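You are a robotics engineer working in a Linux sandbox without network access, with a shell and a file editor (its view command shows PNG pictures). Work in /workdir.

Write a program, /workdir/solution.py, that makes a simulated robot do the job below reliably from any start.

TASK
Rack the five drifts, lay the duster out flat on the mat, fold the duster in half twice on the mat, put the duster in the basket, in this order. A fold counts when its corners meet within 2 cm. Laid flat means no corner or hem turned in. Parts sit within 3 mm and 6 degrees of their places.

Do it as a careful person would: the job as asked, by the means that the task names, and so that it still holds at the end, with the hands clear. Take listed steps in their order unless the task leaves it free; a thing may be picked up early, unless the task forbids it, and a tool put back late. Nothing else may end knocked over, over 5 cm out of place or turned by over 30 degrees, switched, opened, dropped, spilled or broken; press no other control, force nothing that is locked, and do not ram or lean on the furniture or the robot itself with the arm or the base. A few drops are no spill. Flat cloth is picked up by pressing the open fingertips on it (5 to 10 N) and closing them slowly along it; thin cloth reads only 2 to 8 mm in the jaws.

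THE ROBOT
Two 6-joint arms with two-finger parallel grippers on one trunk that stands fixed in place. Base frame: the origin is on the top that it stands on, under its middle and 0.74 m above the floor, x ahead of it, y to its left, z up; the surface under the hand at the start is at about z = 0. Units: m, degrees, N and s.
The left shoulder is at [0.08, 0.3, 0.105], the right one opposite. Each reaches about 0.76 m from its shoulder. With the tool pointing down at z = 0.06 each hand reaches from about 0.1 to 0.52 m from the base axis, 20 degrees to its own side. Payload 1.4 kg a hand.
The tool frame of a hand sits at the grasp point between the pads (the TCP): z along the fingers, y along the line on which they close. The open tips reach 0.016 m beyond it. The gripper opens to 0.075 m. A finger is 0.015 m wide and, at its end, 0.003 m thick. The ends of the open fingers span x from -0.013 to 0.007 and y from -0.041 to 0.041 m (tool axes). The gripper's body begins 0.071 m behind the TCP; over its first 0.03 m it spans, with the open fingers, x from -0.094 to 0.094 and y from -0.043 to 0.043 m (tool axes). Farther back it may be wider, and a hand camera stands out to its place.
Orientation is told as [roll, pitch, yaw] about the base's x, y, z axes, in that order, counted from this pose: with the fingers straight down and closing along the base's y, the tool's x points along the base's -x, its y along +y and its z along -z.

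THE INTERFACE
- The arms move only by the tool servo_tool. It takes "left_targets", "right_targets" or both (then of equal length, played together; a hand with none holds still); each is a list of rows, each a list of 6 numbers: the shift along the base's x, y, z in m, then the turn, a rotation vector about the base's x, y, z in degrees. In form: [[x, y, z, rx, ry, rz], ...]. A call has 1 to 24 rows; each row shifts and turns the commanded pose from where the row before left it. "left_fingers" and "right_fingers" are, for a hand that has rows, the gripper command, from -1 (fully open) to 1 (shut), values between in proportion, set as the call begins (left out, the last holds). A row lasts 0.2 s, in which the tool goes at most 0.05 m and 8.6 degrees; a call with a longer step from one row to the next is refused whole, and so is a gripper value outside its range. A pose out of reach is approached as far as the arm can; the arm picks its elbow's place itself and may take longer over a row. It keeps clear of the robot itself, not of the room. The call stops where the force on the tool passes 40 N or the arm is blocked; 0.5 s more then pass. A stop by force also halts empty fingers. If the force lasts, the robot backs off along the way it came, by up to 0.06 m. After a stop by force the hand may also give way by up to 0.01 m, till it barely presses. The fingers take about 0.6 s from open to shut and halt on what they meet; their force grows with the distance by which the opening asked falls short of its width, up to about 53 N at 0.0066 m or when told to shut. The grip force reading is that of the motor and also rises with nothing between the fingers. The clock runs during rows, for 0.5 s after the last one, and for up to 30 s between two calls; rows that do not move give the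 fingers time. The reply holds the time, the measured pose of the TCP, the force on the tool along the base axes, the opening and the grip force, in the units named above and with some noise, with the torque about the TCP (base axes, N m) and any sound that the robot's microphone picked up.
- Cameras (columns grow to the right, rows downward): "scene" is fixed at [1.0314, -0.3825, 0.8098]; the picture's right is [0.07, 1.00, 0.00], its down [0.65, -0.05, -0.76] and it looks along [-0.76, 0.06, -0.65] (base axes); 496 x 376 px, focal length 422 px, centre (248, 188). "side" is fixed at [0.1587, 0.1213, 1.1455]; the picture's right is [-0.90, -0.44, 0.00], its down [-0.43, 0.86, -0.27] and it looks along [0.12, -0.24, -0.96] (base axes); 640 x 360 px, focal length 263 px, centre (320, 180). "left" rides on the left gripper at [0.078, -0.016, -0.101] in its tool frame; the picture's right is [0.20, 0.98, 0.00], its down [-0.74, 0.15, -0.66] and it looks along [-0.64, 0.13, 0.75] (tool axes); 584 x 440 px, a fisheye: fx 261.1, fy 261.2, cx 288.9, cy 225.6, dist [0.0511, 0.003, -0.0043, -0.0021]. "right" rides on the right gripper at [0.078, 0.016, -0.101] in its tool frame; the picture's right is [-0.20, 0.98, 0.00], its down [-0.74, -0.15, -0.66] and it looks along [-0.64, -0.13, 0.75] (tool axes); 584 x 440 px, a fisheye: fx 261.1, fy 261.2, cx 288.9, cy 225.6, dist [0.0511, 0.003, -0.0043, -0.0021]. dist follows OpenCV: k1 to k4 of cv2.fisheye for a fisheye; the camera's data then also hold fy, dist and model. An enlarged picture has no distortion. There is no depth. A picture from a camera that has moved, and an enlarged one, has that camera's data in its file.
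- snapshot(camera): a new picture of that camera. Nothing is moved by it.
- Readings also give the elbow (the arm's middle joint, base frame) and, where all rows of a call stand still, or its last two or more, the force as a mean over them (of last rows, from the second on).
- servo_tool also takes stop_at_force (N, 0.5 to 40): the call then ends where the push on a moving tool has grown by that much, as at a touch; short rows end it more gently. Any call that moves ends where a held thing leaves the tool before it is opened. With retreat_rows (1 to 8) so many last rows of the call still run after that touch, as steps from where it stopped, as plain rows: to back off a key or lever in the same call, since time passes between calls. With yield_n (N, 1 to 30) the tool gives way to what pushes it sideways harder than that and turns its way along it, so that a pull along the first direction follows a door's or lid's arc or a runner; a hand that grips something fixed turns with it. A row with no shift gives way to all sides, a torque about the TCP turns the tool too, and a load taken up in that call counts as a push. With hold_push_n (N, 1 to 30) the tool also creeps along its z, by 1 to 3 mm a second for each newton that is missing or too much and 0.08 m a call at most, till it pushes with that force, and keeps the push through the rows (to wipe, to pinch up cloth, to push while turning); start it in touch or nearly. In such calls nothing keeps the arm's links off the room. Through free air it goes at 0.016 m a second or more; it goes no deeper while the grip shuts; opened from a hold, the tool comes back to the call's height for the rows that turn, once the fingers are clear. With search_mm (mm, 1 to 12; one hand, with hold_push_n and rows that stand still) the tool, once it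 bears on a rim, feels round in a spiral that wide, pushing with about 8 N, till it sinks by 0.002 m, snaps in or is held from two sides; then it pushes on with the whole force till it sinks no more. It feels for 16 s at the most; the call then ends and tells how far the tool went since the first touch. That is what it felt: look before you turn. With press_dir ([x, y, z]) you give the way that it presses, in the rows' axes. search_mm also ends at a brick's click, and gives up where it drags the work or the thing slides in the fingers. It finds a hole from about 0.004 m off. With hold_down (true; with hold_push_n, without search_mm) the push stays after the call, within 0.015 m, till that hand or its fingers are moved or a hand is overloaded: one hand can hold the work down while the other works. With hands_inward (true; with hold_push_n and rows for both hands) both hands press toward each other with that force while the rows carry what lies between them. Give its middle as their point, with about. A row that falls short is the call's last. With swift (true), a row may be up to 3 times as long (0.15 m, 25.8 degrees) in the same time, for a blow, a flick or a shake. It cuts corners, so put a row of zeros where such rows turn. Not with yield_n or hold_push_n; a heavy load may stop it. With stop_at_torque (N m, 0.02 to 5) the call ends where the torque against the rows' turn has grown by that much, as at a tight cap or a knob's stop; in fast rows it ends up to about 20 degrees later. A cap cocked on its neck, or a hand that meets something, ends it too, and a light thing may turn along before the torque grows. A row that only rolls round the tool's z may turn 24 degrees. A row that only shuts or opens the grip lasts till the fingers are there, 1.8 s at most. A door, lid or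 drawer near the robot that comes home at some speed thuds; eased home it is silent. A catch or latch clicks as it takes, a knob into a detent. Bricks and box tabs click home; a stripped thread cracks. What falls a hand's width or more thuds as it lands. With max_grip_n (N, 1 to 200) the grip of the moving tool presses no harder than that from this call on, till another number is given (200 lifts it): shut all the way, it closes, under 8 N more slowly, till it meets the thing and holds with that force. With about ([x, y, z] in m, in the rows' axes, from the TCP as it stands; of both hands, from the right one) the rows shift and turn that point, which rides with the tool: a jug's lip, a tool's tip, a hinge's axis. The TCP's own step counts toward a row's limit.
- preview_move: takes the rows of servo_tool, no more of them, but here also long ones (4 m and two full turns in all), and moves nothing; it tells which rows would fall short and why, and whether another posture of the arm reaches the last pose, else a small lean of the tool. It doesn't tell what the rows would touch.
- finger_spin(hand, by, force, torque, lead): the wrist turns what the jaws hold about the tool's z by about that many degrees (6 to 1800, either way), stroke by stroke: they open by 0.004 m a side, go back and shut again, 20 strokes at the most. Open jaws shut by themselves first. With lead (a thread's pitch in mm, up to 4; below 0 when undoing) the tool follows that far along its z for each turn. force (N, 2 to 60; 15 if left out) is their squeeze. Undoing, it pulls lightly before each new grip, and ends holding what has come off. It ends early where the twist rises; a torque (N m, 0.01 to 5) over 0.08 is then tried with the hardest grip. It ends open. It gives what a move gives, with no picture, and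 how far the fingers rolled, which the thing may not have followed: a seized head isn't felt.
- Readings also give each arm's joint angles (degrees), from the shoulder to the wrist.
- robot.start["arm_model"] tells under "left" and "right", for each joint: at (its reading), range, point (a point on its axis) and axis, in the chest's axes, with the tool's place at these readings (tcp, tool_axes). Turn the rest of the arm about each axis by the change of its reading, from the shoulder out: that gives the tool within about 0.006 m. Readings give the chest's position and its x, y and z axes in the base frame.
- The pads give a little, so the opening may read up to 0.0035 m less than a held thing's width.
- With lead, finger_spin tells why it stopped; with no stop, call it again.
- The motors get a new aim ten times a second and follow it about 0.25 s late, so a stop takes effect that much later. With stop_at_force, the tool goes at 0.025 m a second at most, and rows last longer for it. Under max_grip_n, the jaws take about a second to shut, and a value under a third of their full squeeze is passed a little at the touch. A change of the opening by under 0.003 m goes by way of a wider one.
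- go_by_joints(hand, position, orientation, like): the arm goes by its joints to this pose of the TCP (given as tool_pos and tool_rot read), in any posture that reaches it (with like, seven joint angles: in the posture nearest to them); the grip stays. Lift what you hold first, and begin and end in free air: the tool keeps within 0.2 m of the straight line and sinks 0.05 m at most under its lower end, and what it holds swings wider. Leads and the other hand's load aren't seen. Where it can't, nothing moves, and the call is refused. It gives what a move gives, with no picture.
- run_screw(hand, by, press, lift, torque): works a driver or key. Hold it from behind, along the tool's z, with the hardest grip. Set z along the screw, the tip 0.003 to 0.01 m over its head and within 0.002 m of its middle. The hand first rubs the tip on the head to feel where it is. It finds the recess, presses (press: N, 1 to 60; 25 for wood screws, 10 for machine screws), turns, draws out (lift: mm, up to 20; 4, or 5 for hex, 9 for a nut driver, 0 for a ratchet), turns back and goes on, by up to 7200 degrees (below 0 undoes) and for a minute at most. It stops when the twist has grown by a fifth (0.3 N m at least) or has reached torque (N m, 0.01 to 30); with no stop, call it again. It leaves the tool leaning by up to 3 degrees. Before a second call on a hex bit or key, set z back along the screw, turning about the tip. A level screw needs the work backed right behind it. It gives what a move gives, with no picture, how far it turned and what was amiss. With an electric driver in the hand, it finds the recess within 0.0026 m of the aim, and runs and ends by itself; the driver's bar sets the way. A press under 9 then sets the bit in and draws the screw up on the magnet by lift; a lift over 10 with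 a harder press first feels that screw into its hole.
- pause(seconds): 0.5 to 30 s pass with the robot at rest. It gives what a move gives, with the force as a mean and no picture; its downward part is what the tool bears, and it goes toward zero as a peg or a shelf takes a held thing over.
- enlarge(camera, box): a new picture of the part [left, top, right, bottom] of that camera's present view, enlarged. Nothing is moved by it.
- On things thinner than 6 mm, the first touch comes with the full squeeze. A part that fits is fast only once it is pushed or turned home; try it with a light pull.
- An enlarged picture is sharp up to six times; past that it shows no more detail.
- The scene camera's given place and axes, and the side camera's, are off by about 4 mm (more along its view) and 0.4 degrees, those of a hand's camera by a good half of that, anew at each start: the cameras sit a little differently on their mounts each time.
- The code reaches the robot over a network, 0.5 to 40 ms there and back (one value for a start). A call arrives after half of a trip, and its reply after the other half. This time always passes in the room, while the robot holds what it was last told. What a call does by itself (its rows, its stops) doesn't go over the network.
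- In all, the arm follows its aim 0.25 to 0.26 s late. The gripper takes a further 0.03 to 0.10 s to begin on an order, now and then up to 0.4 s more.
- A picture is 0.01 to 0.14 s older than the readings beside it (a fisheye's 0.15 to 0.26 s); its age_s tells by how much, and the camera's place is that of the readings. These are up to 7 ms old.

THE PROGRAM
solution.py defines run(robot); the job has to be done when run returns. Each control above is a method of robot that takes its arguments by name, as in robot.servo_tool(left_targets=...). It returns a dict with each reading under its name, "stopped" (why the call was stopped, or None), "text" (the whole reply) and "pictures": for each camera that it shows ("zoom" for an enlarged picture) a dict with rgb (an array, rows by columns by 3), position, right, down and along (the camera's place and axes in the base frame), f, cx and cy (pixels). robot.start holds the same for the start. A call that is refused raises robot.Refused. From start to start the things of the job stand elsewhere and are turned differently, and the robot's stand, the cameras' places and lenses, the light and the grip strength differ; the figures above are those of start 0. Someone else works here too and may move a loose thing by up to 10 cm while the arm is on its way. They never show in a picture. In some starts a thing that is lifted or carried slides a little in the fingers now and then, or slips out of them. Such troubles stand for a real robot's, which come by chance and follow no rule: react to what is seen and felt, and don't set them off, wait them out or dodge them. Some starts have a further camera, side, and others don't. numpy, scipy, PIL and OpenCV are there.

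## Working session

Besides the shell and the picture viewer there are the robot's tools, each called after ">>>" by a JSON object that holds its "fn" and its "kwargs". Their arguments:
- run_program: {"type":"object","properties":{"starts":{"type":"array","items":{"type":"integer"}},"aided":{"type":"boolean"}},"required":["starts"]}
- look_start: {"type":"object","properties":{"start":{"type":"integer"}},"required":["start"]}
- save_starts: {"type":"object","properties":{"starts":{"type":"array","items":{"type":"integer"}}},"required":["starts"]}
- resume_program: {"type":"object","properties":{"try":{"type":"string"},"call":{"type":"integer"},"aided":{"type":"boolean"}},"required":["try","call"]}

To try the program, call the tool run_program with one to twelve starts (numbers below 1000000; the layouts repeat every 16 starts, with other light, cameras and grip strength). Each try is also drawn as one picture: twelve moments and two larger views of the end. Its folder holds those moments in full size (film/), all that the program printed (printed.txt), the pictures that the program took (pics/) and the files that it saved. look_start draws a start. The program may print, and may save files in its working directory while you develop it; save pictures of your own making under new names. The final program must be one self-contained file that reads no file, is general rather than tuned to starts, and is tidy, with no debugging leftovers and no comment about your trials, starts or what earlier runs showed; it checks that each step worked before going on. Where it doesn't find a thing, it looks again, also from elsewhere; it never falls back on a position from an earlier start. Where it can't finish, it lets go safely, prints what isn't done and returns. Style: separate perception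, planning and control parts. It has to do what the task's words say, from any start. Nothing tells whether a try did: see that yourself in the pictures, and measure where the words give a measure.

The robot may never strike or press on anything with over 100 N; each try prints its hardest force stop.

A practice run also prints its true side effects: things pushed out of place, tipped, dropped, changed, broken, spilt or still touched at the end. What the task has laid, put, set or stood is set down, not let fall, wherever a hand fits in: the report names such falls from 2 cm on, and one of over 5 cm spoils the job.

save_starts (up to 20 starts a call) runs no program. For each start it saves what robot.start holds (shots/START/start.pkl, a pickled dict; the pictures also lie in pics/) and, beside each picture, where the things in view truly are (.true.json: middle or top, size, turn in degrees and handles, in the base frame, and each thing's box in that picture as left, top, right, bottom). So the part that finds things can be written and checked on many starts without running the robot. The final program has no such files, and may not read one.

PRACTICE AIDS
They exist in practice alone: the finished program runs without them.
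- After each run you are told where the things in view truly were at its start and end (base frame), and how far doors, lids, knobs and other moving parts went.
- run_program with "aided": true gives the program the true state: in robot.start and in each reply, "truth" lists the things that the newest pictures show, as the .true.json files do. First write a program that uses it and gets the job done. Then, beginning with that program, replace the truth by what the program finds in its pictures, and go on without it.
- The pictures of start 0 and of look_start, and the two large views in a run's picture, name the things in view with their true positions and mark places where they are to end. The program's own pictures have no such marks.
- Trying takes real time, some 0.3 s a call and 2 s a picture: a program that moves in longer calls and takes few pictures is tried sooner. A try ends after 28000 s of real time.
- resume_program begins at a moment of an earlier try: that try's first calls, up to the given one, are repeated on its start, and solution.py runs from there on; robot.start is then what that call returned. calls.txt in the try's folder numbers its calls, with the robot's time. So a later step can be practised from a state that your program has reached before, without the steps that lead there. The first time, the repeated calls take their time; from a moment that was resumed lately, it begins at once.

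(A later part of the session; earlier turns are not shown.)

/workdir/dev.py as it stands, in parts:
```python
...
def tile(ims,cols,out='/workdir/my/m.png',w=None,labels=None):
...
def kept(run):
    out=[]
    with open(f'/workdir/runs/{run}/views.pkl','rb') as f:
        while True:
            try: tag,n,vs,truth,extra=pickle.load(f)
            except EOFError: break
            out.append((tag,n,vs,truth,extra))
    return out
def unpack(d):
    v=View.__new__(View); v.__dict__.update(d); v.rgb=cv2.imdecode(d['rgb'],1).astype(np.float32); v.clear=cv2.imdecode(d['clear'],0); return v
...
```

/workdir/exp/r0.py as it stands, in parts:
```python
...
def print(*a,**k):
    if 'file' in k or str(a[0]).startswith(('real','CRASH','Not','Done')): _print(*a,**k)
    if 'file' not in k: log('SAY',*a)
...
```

View /workdir/my/m.png

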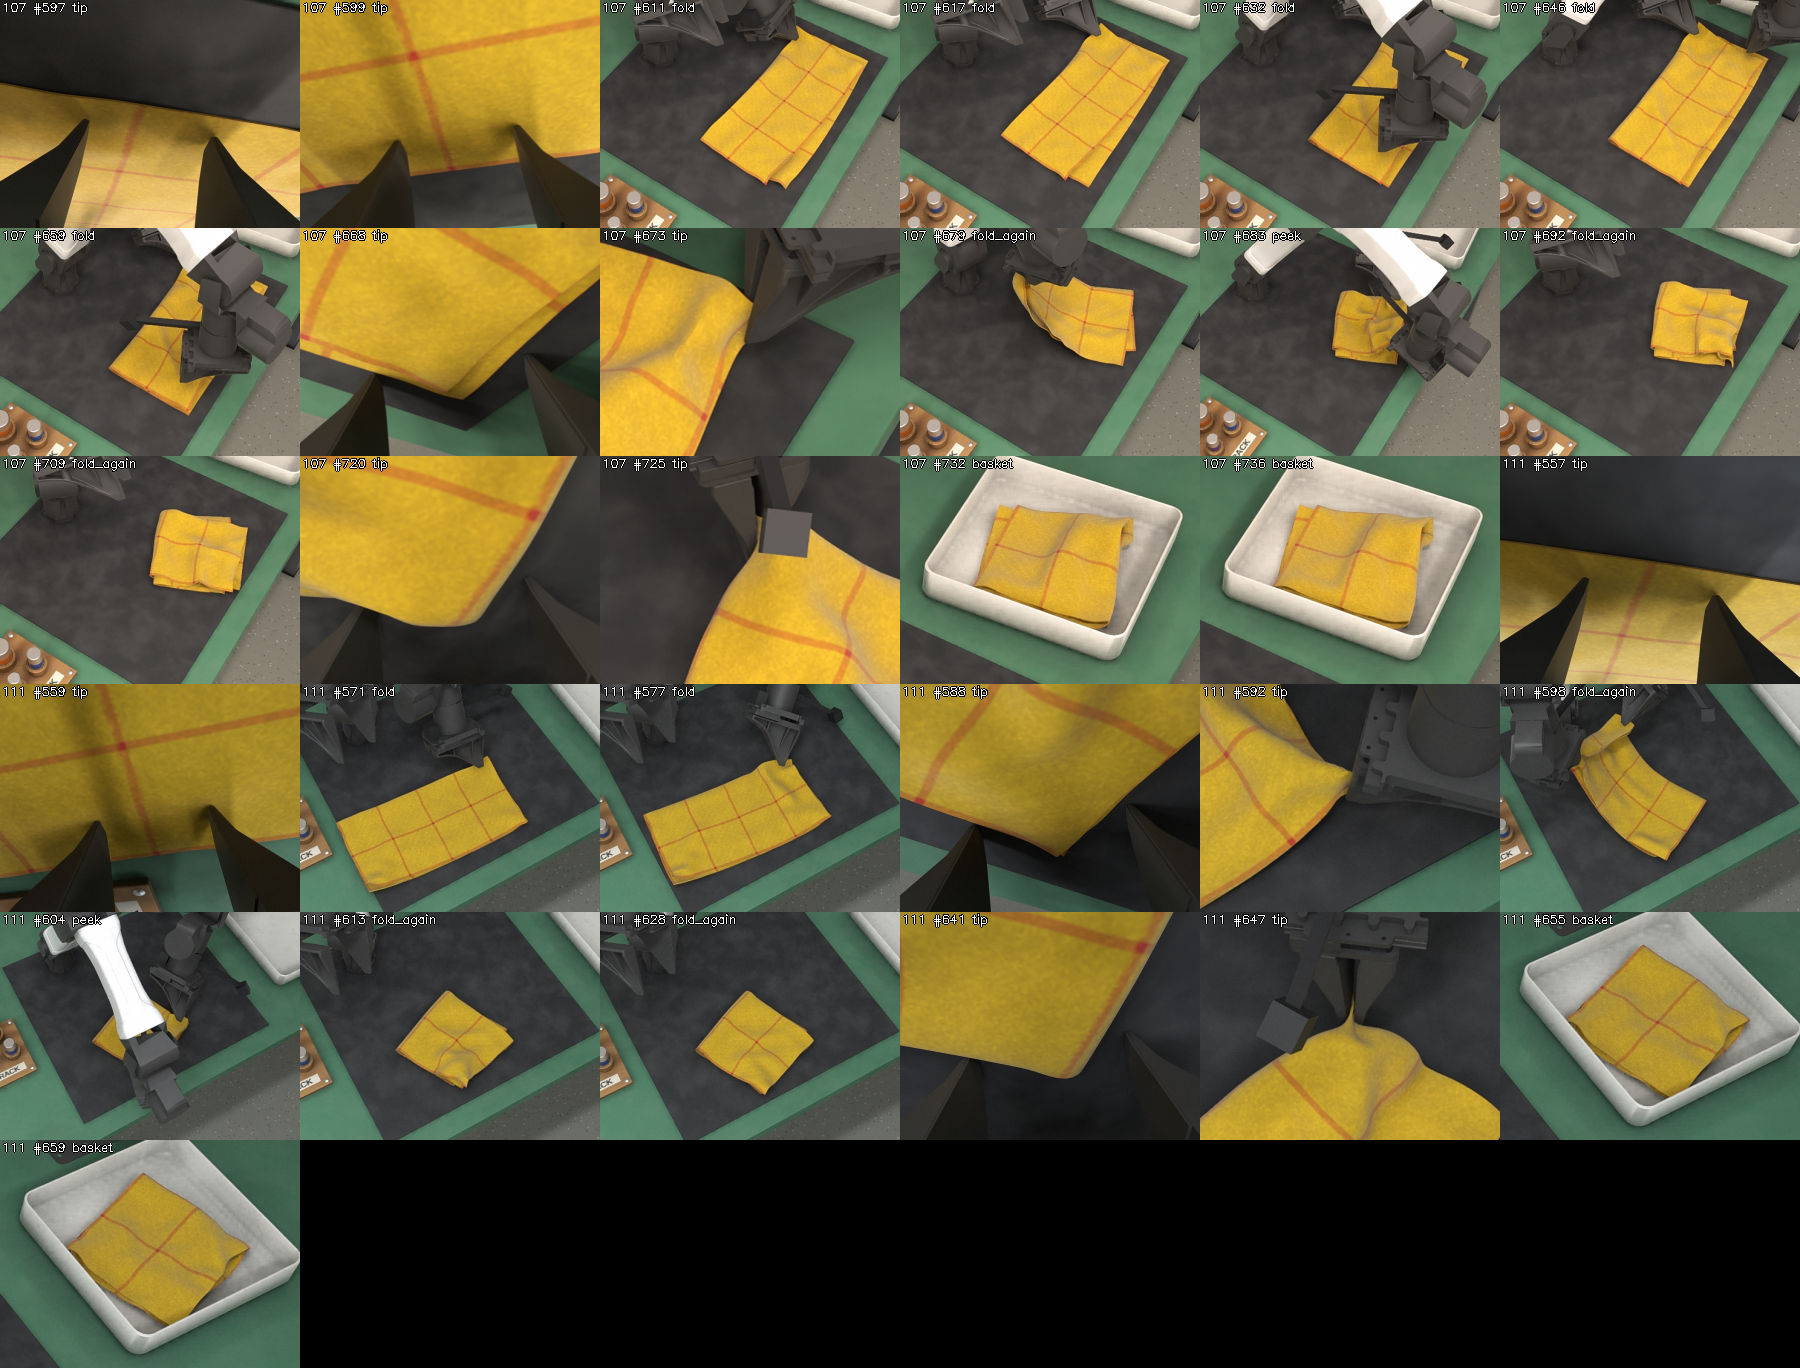

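```bash
cd /workdir; python3 - <<'F'
from dev import *
import os,re
I=[];L=[]
for run in sorted(os.listdir('runs')):
    if run<'034' or not os.path.exists(f'runs/{run}/views.pkl'): continue
    log=open(f'runs/{run}/log.txt').read()
    for m in re.finditer(r'#(\d+)\] MOVED fold True (.*)\n((?:.*\n)+?).*STATE TRUE (\[\[.*\]\])',log):
        print(run,m[2][:130]); print('   ',[l[12:130] for l in m[3].split('\n') if 'down' in l or 'shut' in l]); print('   ',m[4])
        for tag,n,vs,tr,ex in kept(run):
            if tag=='tip' and 0<n-int(m[1])<14: I.append(unpack(vs[0]).rgb); L.append(f'{run} #{n}')
tile(I,6,w=290,labels=L)
F
grep -n "^TIP\|^def attitude" -A4 src/10_geometry.py | head -30; grep -n "class ArmError" -A48 src/30_mat.py
```

```text
042_start74 {'left': ([278.6, -133.0], -92, 10, 0.055, 10), 'right': ([271.6, -381.3], -92, 15, 0.055, 18)}
    [" shut {'left': (0.0027, 16.6), 'right': (0.002, 52.2)}"]
    [[0.416, -0.439, 0.004], [0.385, -0.467, 0.005], [0.436, -0.162, 0.008], [0.432, -0.145, 0.015]]
043_start74 {'left': ([304.2, -136.7], -91, 15, 0.055, 14), 'right': ([294.7, -400.7], -93, 5, 0.055, 11)}
    [" shut {'left': (0.0, 30.1), 'right': (0.0023, 34.5)}", " shut {'left': (0.0023, 52.0)}"]
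    [[0.393, -0.429, 0.004], [0.397, -0.411, 0.004], [0.389, -0.102, 0.012], [0.411, -0.126, 0.016]]
044_start74 {'left': ([303.5, -141.7], -91, 15, 0.055, 14), 'right': ([295.2, -396.1], -93, 10, 0.055, 15)}
    [" down {'left': ([303.1, -142.8, 7.7], 0.1), 'right': ([293.5, -393.9, 7.7], 0.0)}", " shut {'left': (0.002, 51.8), 'right': (0.002, 51.5)}"]
    [[0.413, -0.435, 0.006], [0.416, -0.438, 0.004], [0.399, -0.14, 0.009], [0.402, -0.128, 0.032]]
045_start105 {'left': ([302.2, -157.6], -97, 20, 0.055, 19), 'right': ([267.5, -407.4], -99, 5, 0.055, 13)}
    ["  down {'left': ([299.7, -154.2, 7.3], -0.5), 'right': ([263.0, -404.1, 5.5], -0.9)}", "  shut {'left': (0.0024, 7.7), 'right': (0.0018, 55.4)}"]
    [[0.414, -0.123, 0.006], [0.414, -0.123, 0.004], [0.407, -0.441, 0.007], [0.386, -0.434, 0.006]]
046_start102 {'left': ([301.1, -145.0], -87, 15, 0.055, 14), 'right': ([289.1, -387.9], -101, 10, 0.055, 18)}
    [" down {'left': ([299.3, -142.9, 5.8], -0.6), 'right': ([288.9, -386.3, 9.6], -0.3)}", " shut {'left': (0.0022, 55.2), 'right': (0.0022, 18.8)}"]
    [[0.41, -0.105, 0.017], [0.386, -0.129, 0.004], [0.417, -0.431, 0.004], [0.396, -0.415, 0.014]]
048_start102 {'right': ([335.3, -397.5], -90, 0, 0.055, 7), 'left': ([328.3, -140.2], -87, 20, 0.055, 21)}
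    [" down {'right': ([333.8, -395.6, 8.3], -0.4), 'left': ([327.2, -135.8, 11.9], -0.1)}", " shut {'right': (0.0024, 22.8), 'left': (0.0022, 52.9)}"]
    [[0.424, -0.107, 0.008], [0.425, -0.112, 0.004], [0.42, -0.429, 0.004], [0.418, -0.388, 0.01]]
049_start102 {'left': ([294.4, -135.8], -86, 15, 0.055, 14), 'right': ([308.9, -405.8], -88, 0, 0.055, 7)}
    [" down {'left': ([294.6, -136.9, 12.4], 0.4), 'right': ([306.2, -403.7, 7.8], -0.3)}", " shut {'left': (0.0029, 7.4), 'right': (0.0022, 55.2)}"]
    [[0.415, -0.101, 0.009], [0.417, -0.105, 0.004], [0.424, -0.423, 0.004], [0.425, -0.417, 0.013]]
050_start102 {'left': ([294.2, -135.9], -86, 15, 0.055, 14), 'right': ([308.9, -405.7], -88, 0, 0.055, 7)}
    [" down {'left': ([293.5, -133.3, 7.8], -0.1), 'right': ([304.3, -403.3, 8.9], -0.5)}", " shut {'left': (0.0026, 7.6), 'right': (0.0022, 34.4)}"]
    [[0.422, -0.106, 0.009], [0.422, -0.107, 0.004], [0.417, -0.426, 0.004], [0.418, -0.422, 0.011]]
055_start107 {'left': ([288.3, -159.7], -89, 20, 0.055, 17), 'right': ([286.8, -425.7], -92, 0, 0.055, 7)}
    ["  down {'left': ([288.6, -159.8, 10.1], 0.1), 'right': ([284.3, -424.9, 2.7], -0.4)}", "  shut {'left': (0.0024, 51.3), 'right': (0.0022, 51.2)}"]
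    [[0.374, -0.435, 0.006], [0.403, -0.423, 0.004], [0.402, -0.105, 0.004], [0.403, -0.125, 0.007]]
055_start111 {'left': ([285.5, -142.6], -87, 15, 0.055, 14), 'right': ([290.4, -405.1], -90, 5, 0.055, 10)}
    ["  down {'left': ([285.8, -141.2, 7.5], 0.1), 'right': ([287.0, -402.9, 3.3], -0.4)}", "  shut {'left': (0.0023, 51.3), 'right': (0.002, 50.8)}"]
    [[0.361, -0.427, 0.006], [0.381, -0.432, 0.017], [0.399, -0.117, 0.009], [0.4, -0.121, 0.009]]
36:TIP = np.array([-0.002, 0.0, 0.016])
37-
38-
39-def unit(v):
40-    v = np.asarray(v, float)
--
94:def attitude(yaw, lean=0.0):
95-    """Tool axes with a level closing line, the fingers leaning towards the bearing `yaw`."""
96-    return leaning(lean, yaw) @ turn(column(yaw) * UP) @ FINGERS_DOWN
97-
98-
193:class ArmError:
194-    """A Kalman filter for the difference between an arm's readings and its true pose.
195-
196-    Its values: the play of each joint, the offset of each joint, the sag of three joints,
197-    the shift of the foot, and the shift and turn of the hand's camera on its mount.
198-    """
199-    DOUBT = np.array([0.25, 0.25, 0.25, 0.3, 0.4, 0.3] + [1.0, 1.3, 1.3, 3.0, 3.0, 3.0] + [3.0, 3.0, 1.0]
200-                     + [0.01] * 3 + [0.002] * 3 + [0.25] * 3)
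201-
202-    def __init__(self, hand):
203-        self.hand = hand
204-        self.values = np.zeros(len(self.DOUBT))
205-        self.spread = np.diag(self.DOUBT ** 2)
206-
207-    def effects(self, read):
208-        """The step of the tool's camera for a unit of each value, as columns."""
209-        angles = joint_angles(self.hand, read)
210-        joints = jacobian(self.hand, angles)
211-        points = np.array(arm_shape(self.hand, angles)[0])
212-        load, shoulder, elbow = length(np.array([(points[3] + read.position) / 2, *points[:2]])[:, :2] - FOOT[self.hand])
213-        sag = joints[:, 1:4] * [load - shoulder, load - elbow, np.sin(np.radians(angles[1:4].sum()))]
214-        return np.hstack([joints, joints, sag, np.eye(6, 3), np.kron(np.eye(2), read.axes)])
215-
216-    def of_tool(self, read):
217-        """The step from a tool pose as it is read to the true one."""
218-        return self.effects(read)[:, :-6] @ self.values[:-6]
219-
220-    def forget_play(self, travel):
221-        """Accounts for the joints having moved by `travel`."""
222-        kept = np.append(np.exp(-travel / 4.0), np.ones(len(self.DOUBT) - 6))
223-        self.values *= kept
224-        self.spread = np.outer(kept, kept) * self.spread + np.diag((1 - kept ** 2) * self.DOUBT ** 2)
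225-
226-    def loosen(self):
227-        """Accounts for the pictures being tied to another slab from now on."""
228-        self.spread = self.spread + np.diag((0.4 * self.DOUBT) ** 2)
229-
230-    def learn(self, view, read, slab):
231-        """Corrects a view of the hand's camera, and learns from the correction."""
232-        effects = self.effects(read)
233-        guess, spread = effects @ self.values, effects @ self.spread @ effects.T
234-        if slab is None:
235-            view.position, view.axes = view.camera_after(guess, read.position)
236-            return
237-        step, left_over = tie(view, slab, read.position, guess, spread)
238-        gain = self.spread @ effects.T @ np.linalg.inv(spread)
239-        self.values = self.values + gain @ (step - guess)
240-        self.spread = self.spread - gain @ (spread - left_over) @ gain.T
```

View /workdir/my/m.png

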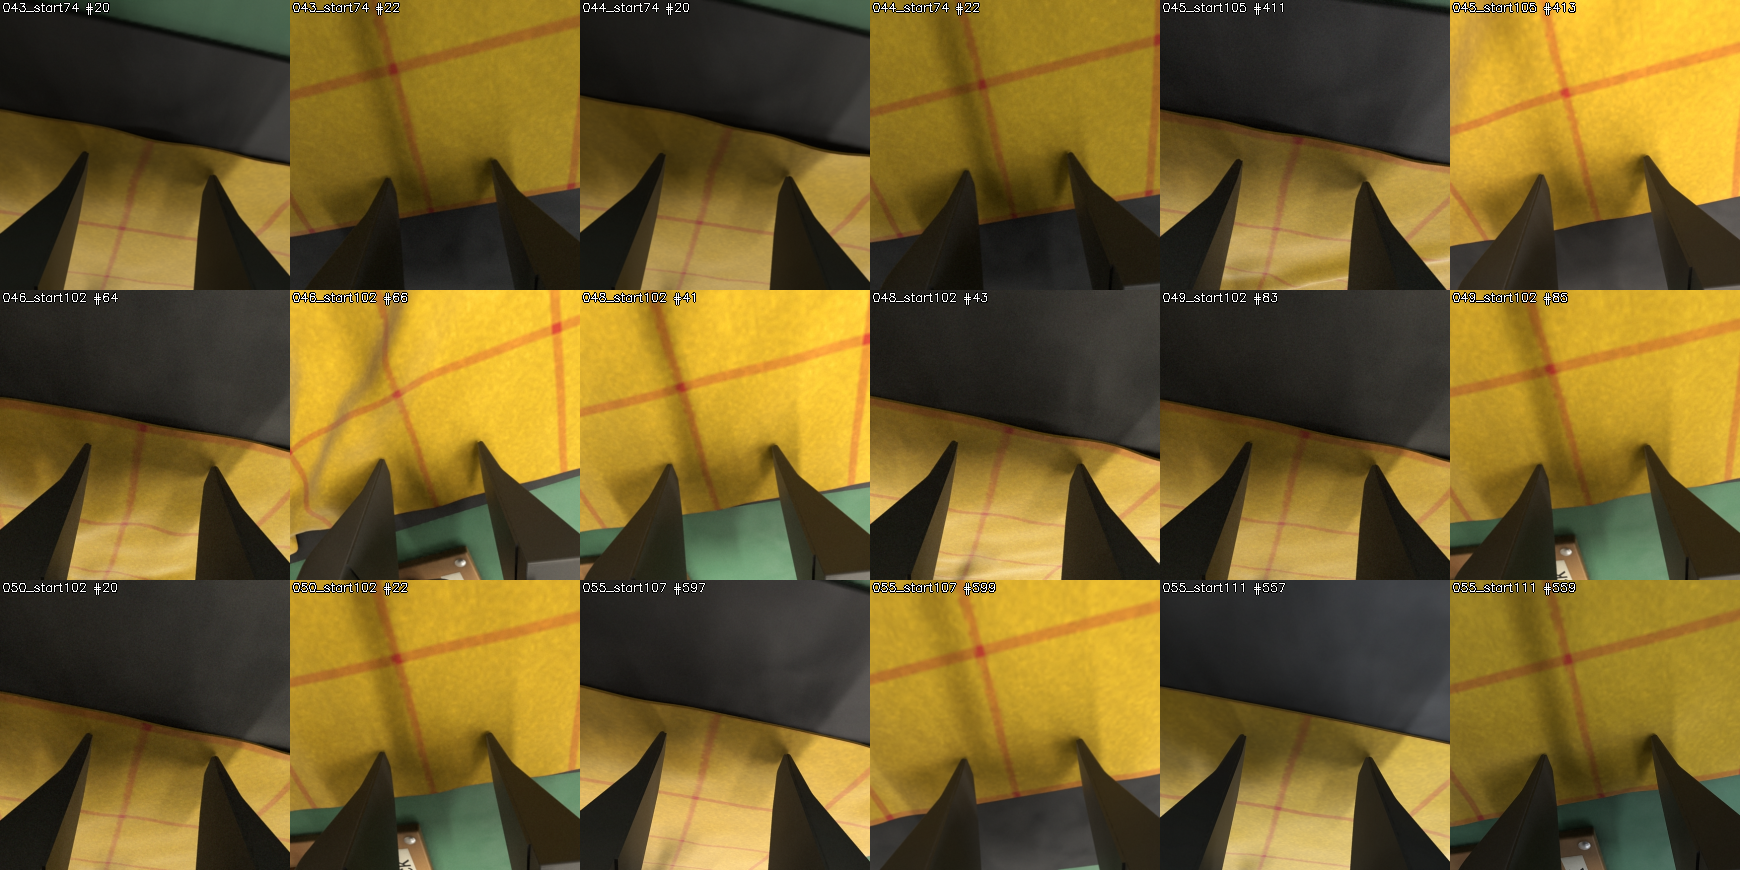

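```bash
cd /workdir && wc -l src/*.py && ls exp
```

```text
   239 src/10_geometry.py
   154 src/20_views.py
   240 src/30_mat.py
   206 src/40_drifts.py
   216 src/45_duster.py
   136 src/60_paths.py
   105 src/62_drift_plans.py
   298 src/64_cloth_plans.py
   194 src/70_control.py
   162 src/80_racking.py
   253 src/82_duster.py
    21 src/90_run.py
  2224 total
c1.py
c2.py
d1.py
devlib.py
e1.py
e10.py
e11.py
e12.py
e2.py
e3.py
e4.py
e5.py
e6.py
e7.py
e8.py
e9.py
f1.py
f2.py
g0.py
g1.py
h0.py
h1.py
h2.py
h3.py
h4.py
h5.py
h6.py
k0.py
k1.py
lib0.py
m0.py
m1.py
n1.py
n2.py
n3.py
n4.py
p1.py
r0.py
r1.py
```

```bash
cd /workdir && cat src/82_duster.py src/90_run.py
```

```text
# ======================================================================================
# The job: the duster
# ======================================================================================

PINCH_PUSH = {"hold_push_n": 8, "press_dir": [0, 0, -1]}
STROKE_PUSH = {"hold_push_n": 6, "press_dir": [0, 0, -1]}
STROKE_STOOP = 1.5
CARRY = 0.14
MOST_ATTEMPTS, MOST_MOVES = 8, 24


class Dusting:
    """Lays the duster flat on the mat, folds it twice and puts it in the basket."""

    def __init__(self, rig, mat, rack):
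        self.rig, self.mat, self.rack = rig, mat, rack
        self.random = np.random.default_rng(0)
        self.views, self.basket = [], None
        self.holding = set()

    def run(self):
        for _ in range(MOST_ATTEMPTS):
            try:
                self.stow(self.fold_again(self.fold(self.flatten())))
                return
            except Mishap as mishap:
                print(f"The duster: {mishap}.")
                self.free_hands()
        raise GiveUp("the duster would not stay folded")

    # ---------------------------------------------------------------- looking

    def glance(self, reach=0.25):
        """The duster's outline as the cameras show it from where they are, or None."""
        middle = at_height(self.mat.frame.centre + [0.04, reach - 0.25], 0.0)
        self.views = [self.rig.look_closer(camera, middle, reach) for camera in self.rig.fixed] + list(map(self.rig.look, HANDS))
        return find_duster(self.views, self.mat, self.rack)

    def outline(self):
        return need(self.glance(), "it was lost from sight")

    def survey(self):
        """Finds the basket and the duster's outline, with both hands out of the way."""
        rig = self.rig
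        for left, right, reach in ((lookout(LEFT, self.mat), lookout(RIGHT, self.mat), 0.25),
                                   (overlooking(LEFT, 20), overlooking(RIGHT, 35), 0.42),
                                   (lookout(LEFT, self.mat), overlooking(RIGHT, -30), 0.42)):
            rig.withdraw({LEFT: left, RIGHT: right})
            outline = self.glance(reach)
            self.basket = find_basket(self.views + list(map(rig.look, rig.fixed)), self.mat)
            if self.basket and outline and outline.tips and (reach > 0.25 or self.mat.beyond(outline.middle) < 0):
                return outline
        raise GiveUp("the duster was not found" if self.basket else "the basket was not found")

    def check_unmoved(self, outline):
        view = self.rig.look_closer(next(iter(self.rig.fixed)), at_height(outline.middle, 0.0), 0.28)
        need(not has_moved(self.views[0], view, self.mat), "it is not where it was")

    # ---------------------------------------------------------------- handling

    def holds(self, hand):
        return 0.0004 < self.rig.opening(hand) < 0.02

    def hover_over(self, poses, opening):
        need(self.rig.travel({hand: within_reach(hand, pose.moved(0.045 * UP)) for hand, pose in poses.items()}, opening), "the way was blocked")
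        for hand in poses:
            self.rig.look(hand)

    def touch_down(self, poses, opening=None):
        self.rig.line(shifted(poses, 0.015 * UP), opening=opening)
        self.rig.settle(shifted(poses, 0.013 * UP), within=0.003, tries=2)
        need(self.rig.line(shifted(poses, -0.004 * UP), speed=CREEP, free=False), "the hand did not get down to it")

    def shut_on_cloth(self, hands):
        """Presses the open fingertips down and shuts them along the cloth."""
        self.rig.hold(hands, rows=5, **PINCH_PUSH)
        self.rig.hold(hands, rows=6, opening=0.0, **PINCH_PUSH)
        self.holding.update(hands)
        self.lift(hands, 0.025, opening=0.0)

    def lift(self, hands, height, opening=None):
        goals = {hand: self.rig.pose(hand).moved(height * UP) for hand in hands}
        self.rig.line(goals, opening=opening)
        self.rig.settle(goals, within=0.012, tries=2)

    def pinch(self, grips, outline):
        """Takes hold of the cloth; a hand that misses tries once more, a little farther in."""
        self.hover_over({hand: grip.pose for hand, grip in grips.items()}, JAW_SPAN)
        self.check_unmoved(outline)
        for deeper in (0.0, 0.007):
            poses = {hand: grip.pose.moved(at_height(deeper * grip.tip.inward, 0.0)) for hand, grip in grips.items()}
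            self.touch_down(poses, {hand: grips[hand].opening + deeper for hand in poses})
            self.shut_on_cloth(poses)
            grips = {hand: grip for hand, grip in grips.items() if not self.holds(hand)}
            if not grips:
                return
        raise Mishap("the fingers missed it")

    def carry(self, *stretches):
        for stations in stretches:
            need(self.rig.line(*stations, speed=CARRY, opening=0.0), "the move was cut short")
            need(all(map(self.holds, self.holding)), "it slipped out of the fingers")

    def release(self, hands, opening=0.05):
        """Opens the fingers just above the cloth and draws them back."""
        rig = self.rig
        poses = {hand: rig.pose(hand) for hand in hands}
        rig.hold(poses, rows=2, opening={hand: min(opening, 0.016 / (abs(pose.axes[2, 1]) + 1e-3)) for hand, pose in poses.items()})
        back = {hand: pose.moved(0.01 * UP - 0.025 * pose.axes[:, 2]) for hand, pose in poses.items()}
        rig.line(back, shifted(back, 0.03 * UP), speed=2 * CREEP)
        self.holding -= set(poses)

    def free_hands(self):
        """Lowers whatever the hands still hold onto the mat and opens them."""
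        rig = self.rig
        self.holding = set(filter(self.holds, self.holding))
        tips = {hand: rig.pose(hand).at(TIP) for hand in self.holding}
        if not tips:
            return
        middle = np.mean(list(tips.values()), axis=0)
        if middle[2] > 0.07 or middle[0] > self.mat.table_rim - 0.05:
            for hand in set(HANDS) - self.holding:
                rig.travel({hand: lookout(hand, self.mat)}, opening=JAW_SPAN)
            above = shifted({hand: rig.pose(hand) for hand in tips}, max(0.12 - middle[2], 0.0) * UP)
            rig.line(above, shifted(above, at_height(flat_place(self.mat) + [0.03, 0.03] - middle[:2], 0.0)))
        for z, speed in ((0.05, SLOW), (0.025, CREEP)):
            rig.line({hand: set_lower(hand, rig.pose(hand), z) for hand in tips}, speed=speed)
        self.release(tips)

    def press(self, spots):
        poses = pressing({hand: at_height(spot, CLOTH_LEVEL) for hand, spot in spots.items()})
        self.hover_over(poses, 0.01)
        self.touch_down(poses)
        self.rig.hold(poses, rows=6, **STROKE_PUSH)

    def pat(self, hand, spot):
        """Flattens what a pinch has raised."""
        self.press({hand: spot})
        self.lift([hand], 0.05)

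    def stroke(self, starts, ends):
        """Presses shut fingertips on the cloth and draws it along the mat, each hand from its start to its end.

        The soft wrists lag behind; they catch up as the fingers are slowly taken off.
        """
        rig = self.rig
        self.press(starts)
        goals = pressing({hand: rig.pose(hand).at(TIP) + at_height(ends[hand] - starts[hand], 0.0) for hand in starts})
        paths = steered({hand: straight(hand, rig.pose(hand), goal, count=10) for hand, goal in goals.items()}, rig.poses())
        if rig.move({hand: [stooping(hand, pose, STROKE_STOOP) for pose in path] for hand, path in paths.items()}, 2 * CREEP, free=False, onward=True):
            rig.move({hand: [stooping(hand, path[-1], sign * STROKE_STOOP) for sign in (1, -1)] for hand, path in paths.items()},
                     CREEP / 6, free=False, onward=True)
        self.lift(starts, 0.05)

    def gather(self, neck):
        """Shuts the right hand round all the layers at a neck, which it first looks at closely. Returns the neck that it took."""
        self.hover_over({RIGHT: at_neck(neck)}, JAW_SPAN)
        view = self.rig.look_closer(RIGHT, at_height(neck.centre, CLOTH_LEVEL), 0.08)
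        neck = need(find_duster([view], self.mat, self.rack, CLOTH_LEVEL + 0.004), "it is not where it was").neck(neck.yaw)
        self.touch_down({RIGHT: at_neck(neck)})
        self.shut_on_cloth([RIGHT])
        need(self.holds(RIGHT), "the fingers missed its corner")
        return neck

    # ---------------------------------------------------------------- the steps

    def let_hang(self):
        """Lets the held hem fall open over the table's rim, provided that enough lies on the table to bear it."""
        self.release([RIGHT])
        self.rig.travel({RIGHT: lookout(RIGHT, self.mat)}, opening=JAW_SPAN)
        outline = self.glance()
        need(outline and outline.area > 0.45, "too little of it lies on the table")
        self.release([LEFT])

    def flatten(self):
        """Moves the duster until it lies flat on the mat. Returns its outline."""
        history, passed_over = ["start"], np.full(2, np.inf)
        for _ in range(MOST_MOVES):
            outline = self.survey()
            try:
                if is_to_be_drawn_back(outline, history, self.mat):
                    history.append("back")
                    self.stroke(*drawing_back(outline, self.mat))
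                    continue
                if is_spread(outline) and self.mat.beyond(outline.rim).max() < 0.035:
                    return outline
                move = (next_laying(outline, history, self.mat)
                        or drawing_out(tip_to_draw(outline, passed_over, self.mat, self.basket, self.random), self.mat))
                history.append(move.kind)
                passed_over = move.grips[min(move.grips)].spot
                self.pinch(move.grips, outline)
                self.carry(*move.stretches)
                passed_over = self.rig.pose(min(move.grips)).at(TIP)[:2]
                if passed_over[0] > self.mat.table_rim:
                    self.let_hang()
                else:
                    self.release(move.grips)
            except Mishap as mishap:
                print(f"The duster: {mishap}.")
                self.free_hands()
        raise GiveUp("the duster would not lie flat")

    def fold(self, flat):
        """Folds the flat duster in half and draws the upper corners onto the lower ones. Returns the outline."""
        rig, move = self.rig, need(first_fold(flat, self.mat), "its middle was not found")
        self.pinch(move.grips, flat)
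        self.carry(*move.stretches)
        self.release([RIGHT])
        rig.withdraw({RIGHT: lookout(RIGHT, self.mat)})
        aside = {LEFT: making_way(rig.pose(LEFT).at(TIP), at_neck(self.outline().neck(45.0)), self.basket)}
        self.carry([aside])
        rig.settle(aside, within=0.004)
        for _ in range(5):
            outline = self.outline()
            ends = need(open_corners(outline), "the first fold is out of shape")
            corner, shift = max(ends, key=lambda end: length(end[1]) - 0.2 * end[1] @ end[0].inward)
            if length(shift) < 0.01:
                return outline
            self.stroke({RIGHT: corner.deeper(0.04).point}, {RIGHT: corner.deeper(0.04).point + 0.8 * shift})
        raise Mishap("the first fold is not true")

    def fold_again(self, halved):
        """Hangs the halved duster by one end, trails the other one and brings the two together. Returns the outline."""
        rig, neck = self.rig, self.gather(halved.neck(45.0))
        left, right = (rig.pose(hand).at(TIP)[:2] for hand in HANDS)
        span = length(left - neck.centre) - 0.003
        self.carry(*trailing_end(left, right, span, self.mat))
        neck = self.outline().neck(TRAIL_BEARING + 135)
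        stations = doubling_back(neck, span)
        self.carry(stations)
        rig.look(RIGHT)
        rig.settle(stations[-1], within=0.003)
        for hand in HANDS:
            self.release([hand], 0.022)
        self.survey()
        self.pat(RIGHT, neck.to_base([-0.014, 0.0]))
        outline = self.survey()
        need(is_quartered(outline), "the second fold is not true")
        return outline

    def stow(self, quartered):
        """Takes the folded duster by the corner where all its layers are joined, and lays it in the basket."""
        neck = self.gather(quartered.neck(TRAIL_BEARING + 295))
        self.rig.withdraw({LEFT: overlooking(LEFT, 45)})
        self.carry(stowing(neck, self.basket))
        self.release([RIGHT], 0.025)
        self.rig.withdraw({RIGHT: lookout(RIGHT, self.mat)})
        views = (self.rig.look_closer(camera, at_height(self.basket.frame.centre, 0.0), 0.17) for camera in (*self.rig.fixed, RIGHT))
        outlines = filter(None, (find_duster([view], self.mat, self.rack, 0.015) for view in views))
        need(any(is_quartered(outline) and self.basket.beyond(outline.rim).max() < 0.01 for outline in outlines),
             "it does not lie folded in the basket")


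# ======================================================================================
# The job as a whole
# ======================================================================================


def run(robot):
    rig, steps, undone = Rig(robot), [], ["racking the drifts", "folding the duster and putting it in the basket"]
    try:
        rack = search_for(rig, Rack, FOOT[RIGHT] + [0.18, -0.3], 0.24, (-88, -40, -65))
        steps.append(Racking(rig, rack))
        steps[-1].run()
        undone.pop(0)
        steps.append(Dusting(rig, search_for(rig, Mat, FOOT[RIGHT] + [0.16, 0.05], 0.35, (-47, 0, 30)), rack))
        steps[-1].run()
        print("Done: the drifts are racked and the folded duster lies in the basket.")
    except (GiveUp, Mishap, robot.Refused) as trouble:
        print(f"Not done: {' and '.join(undone)} ({trouble}).")
        for step in steps[-1:]:
            step.free_hands()
```

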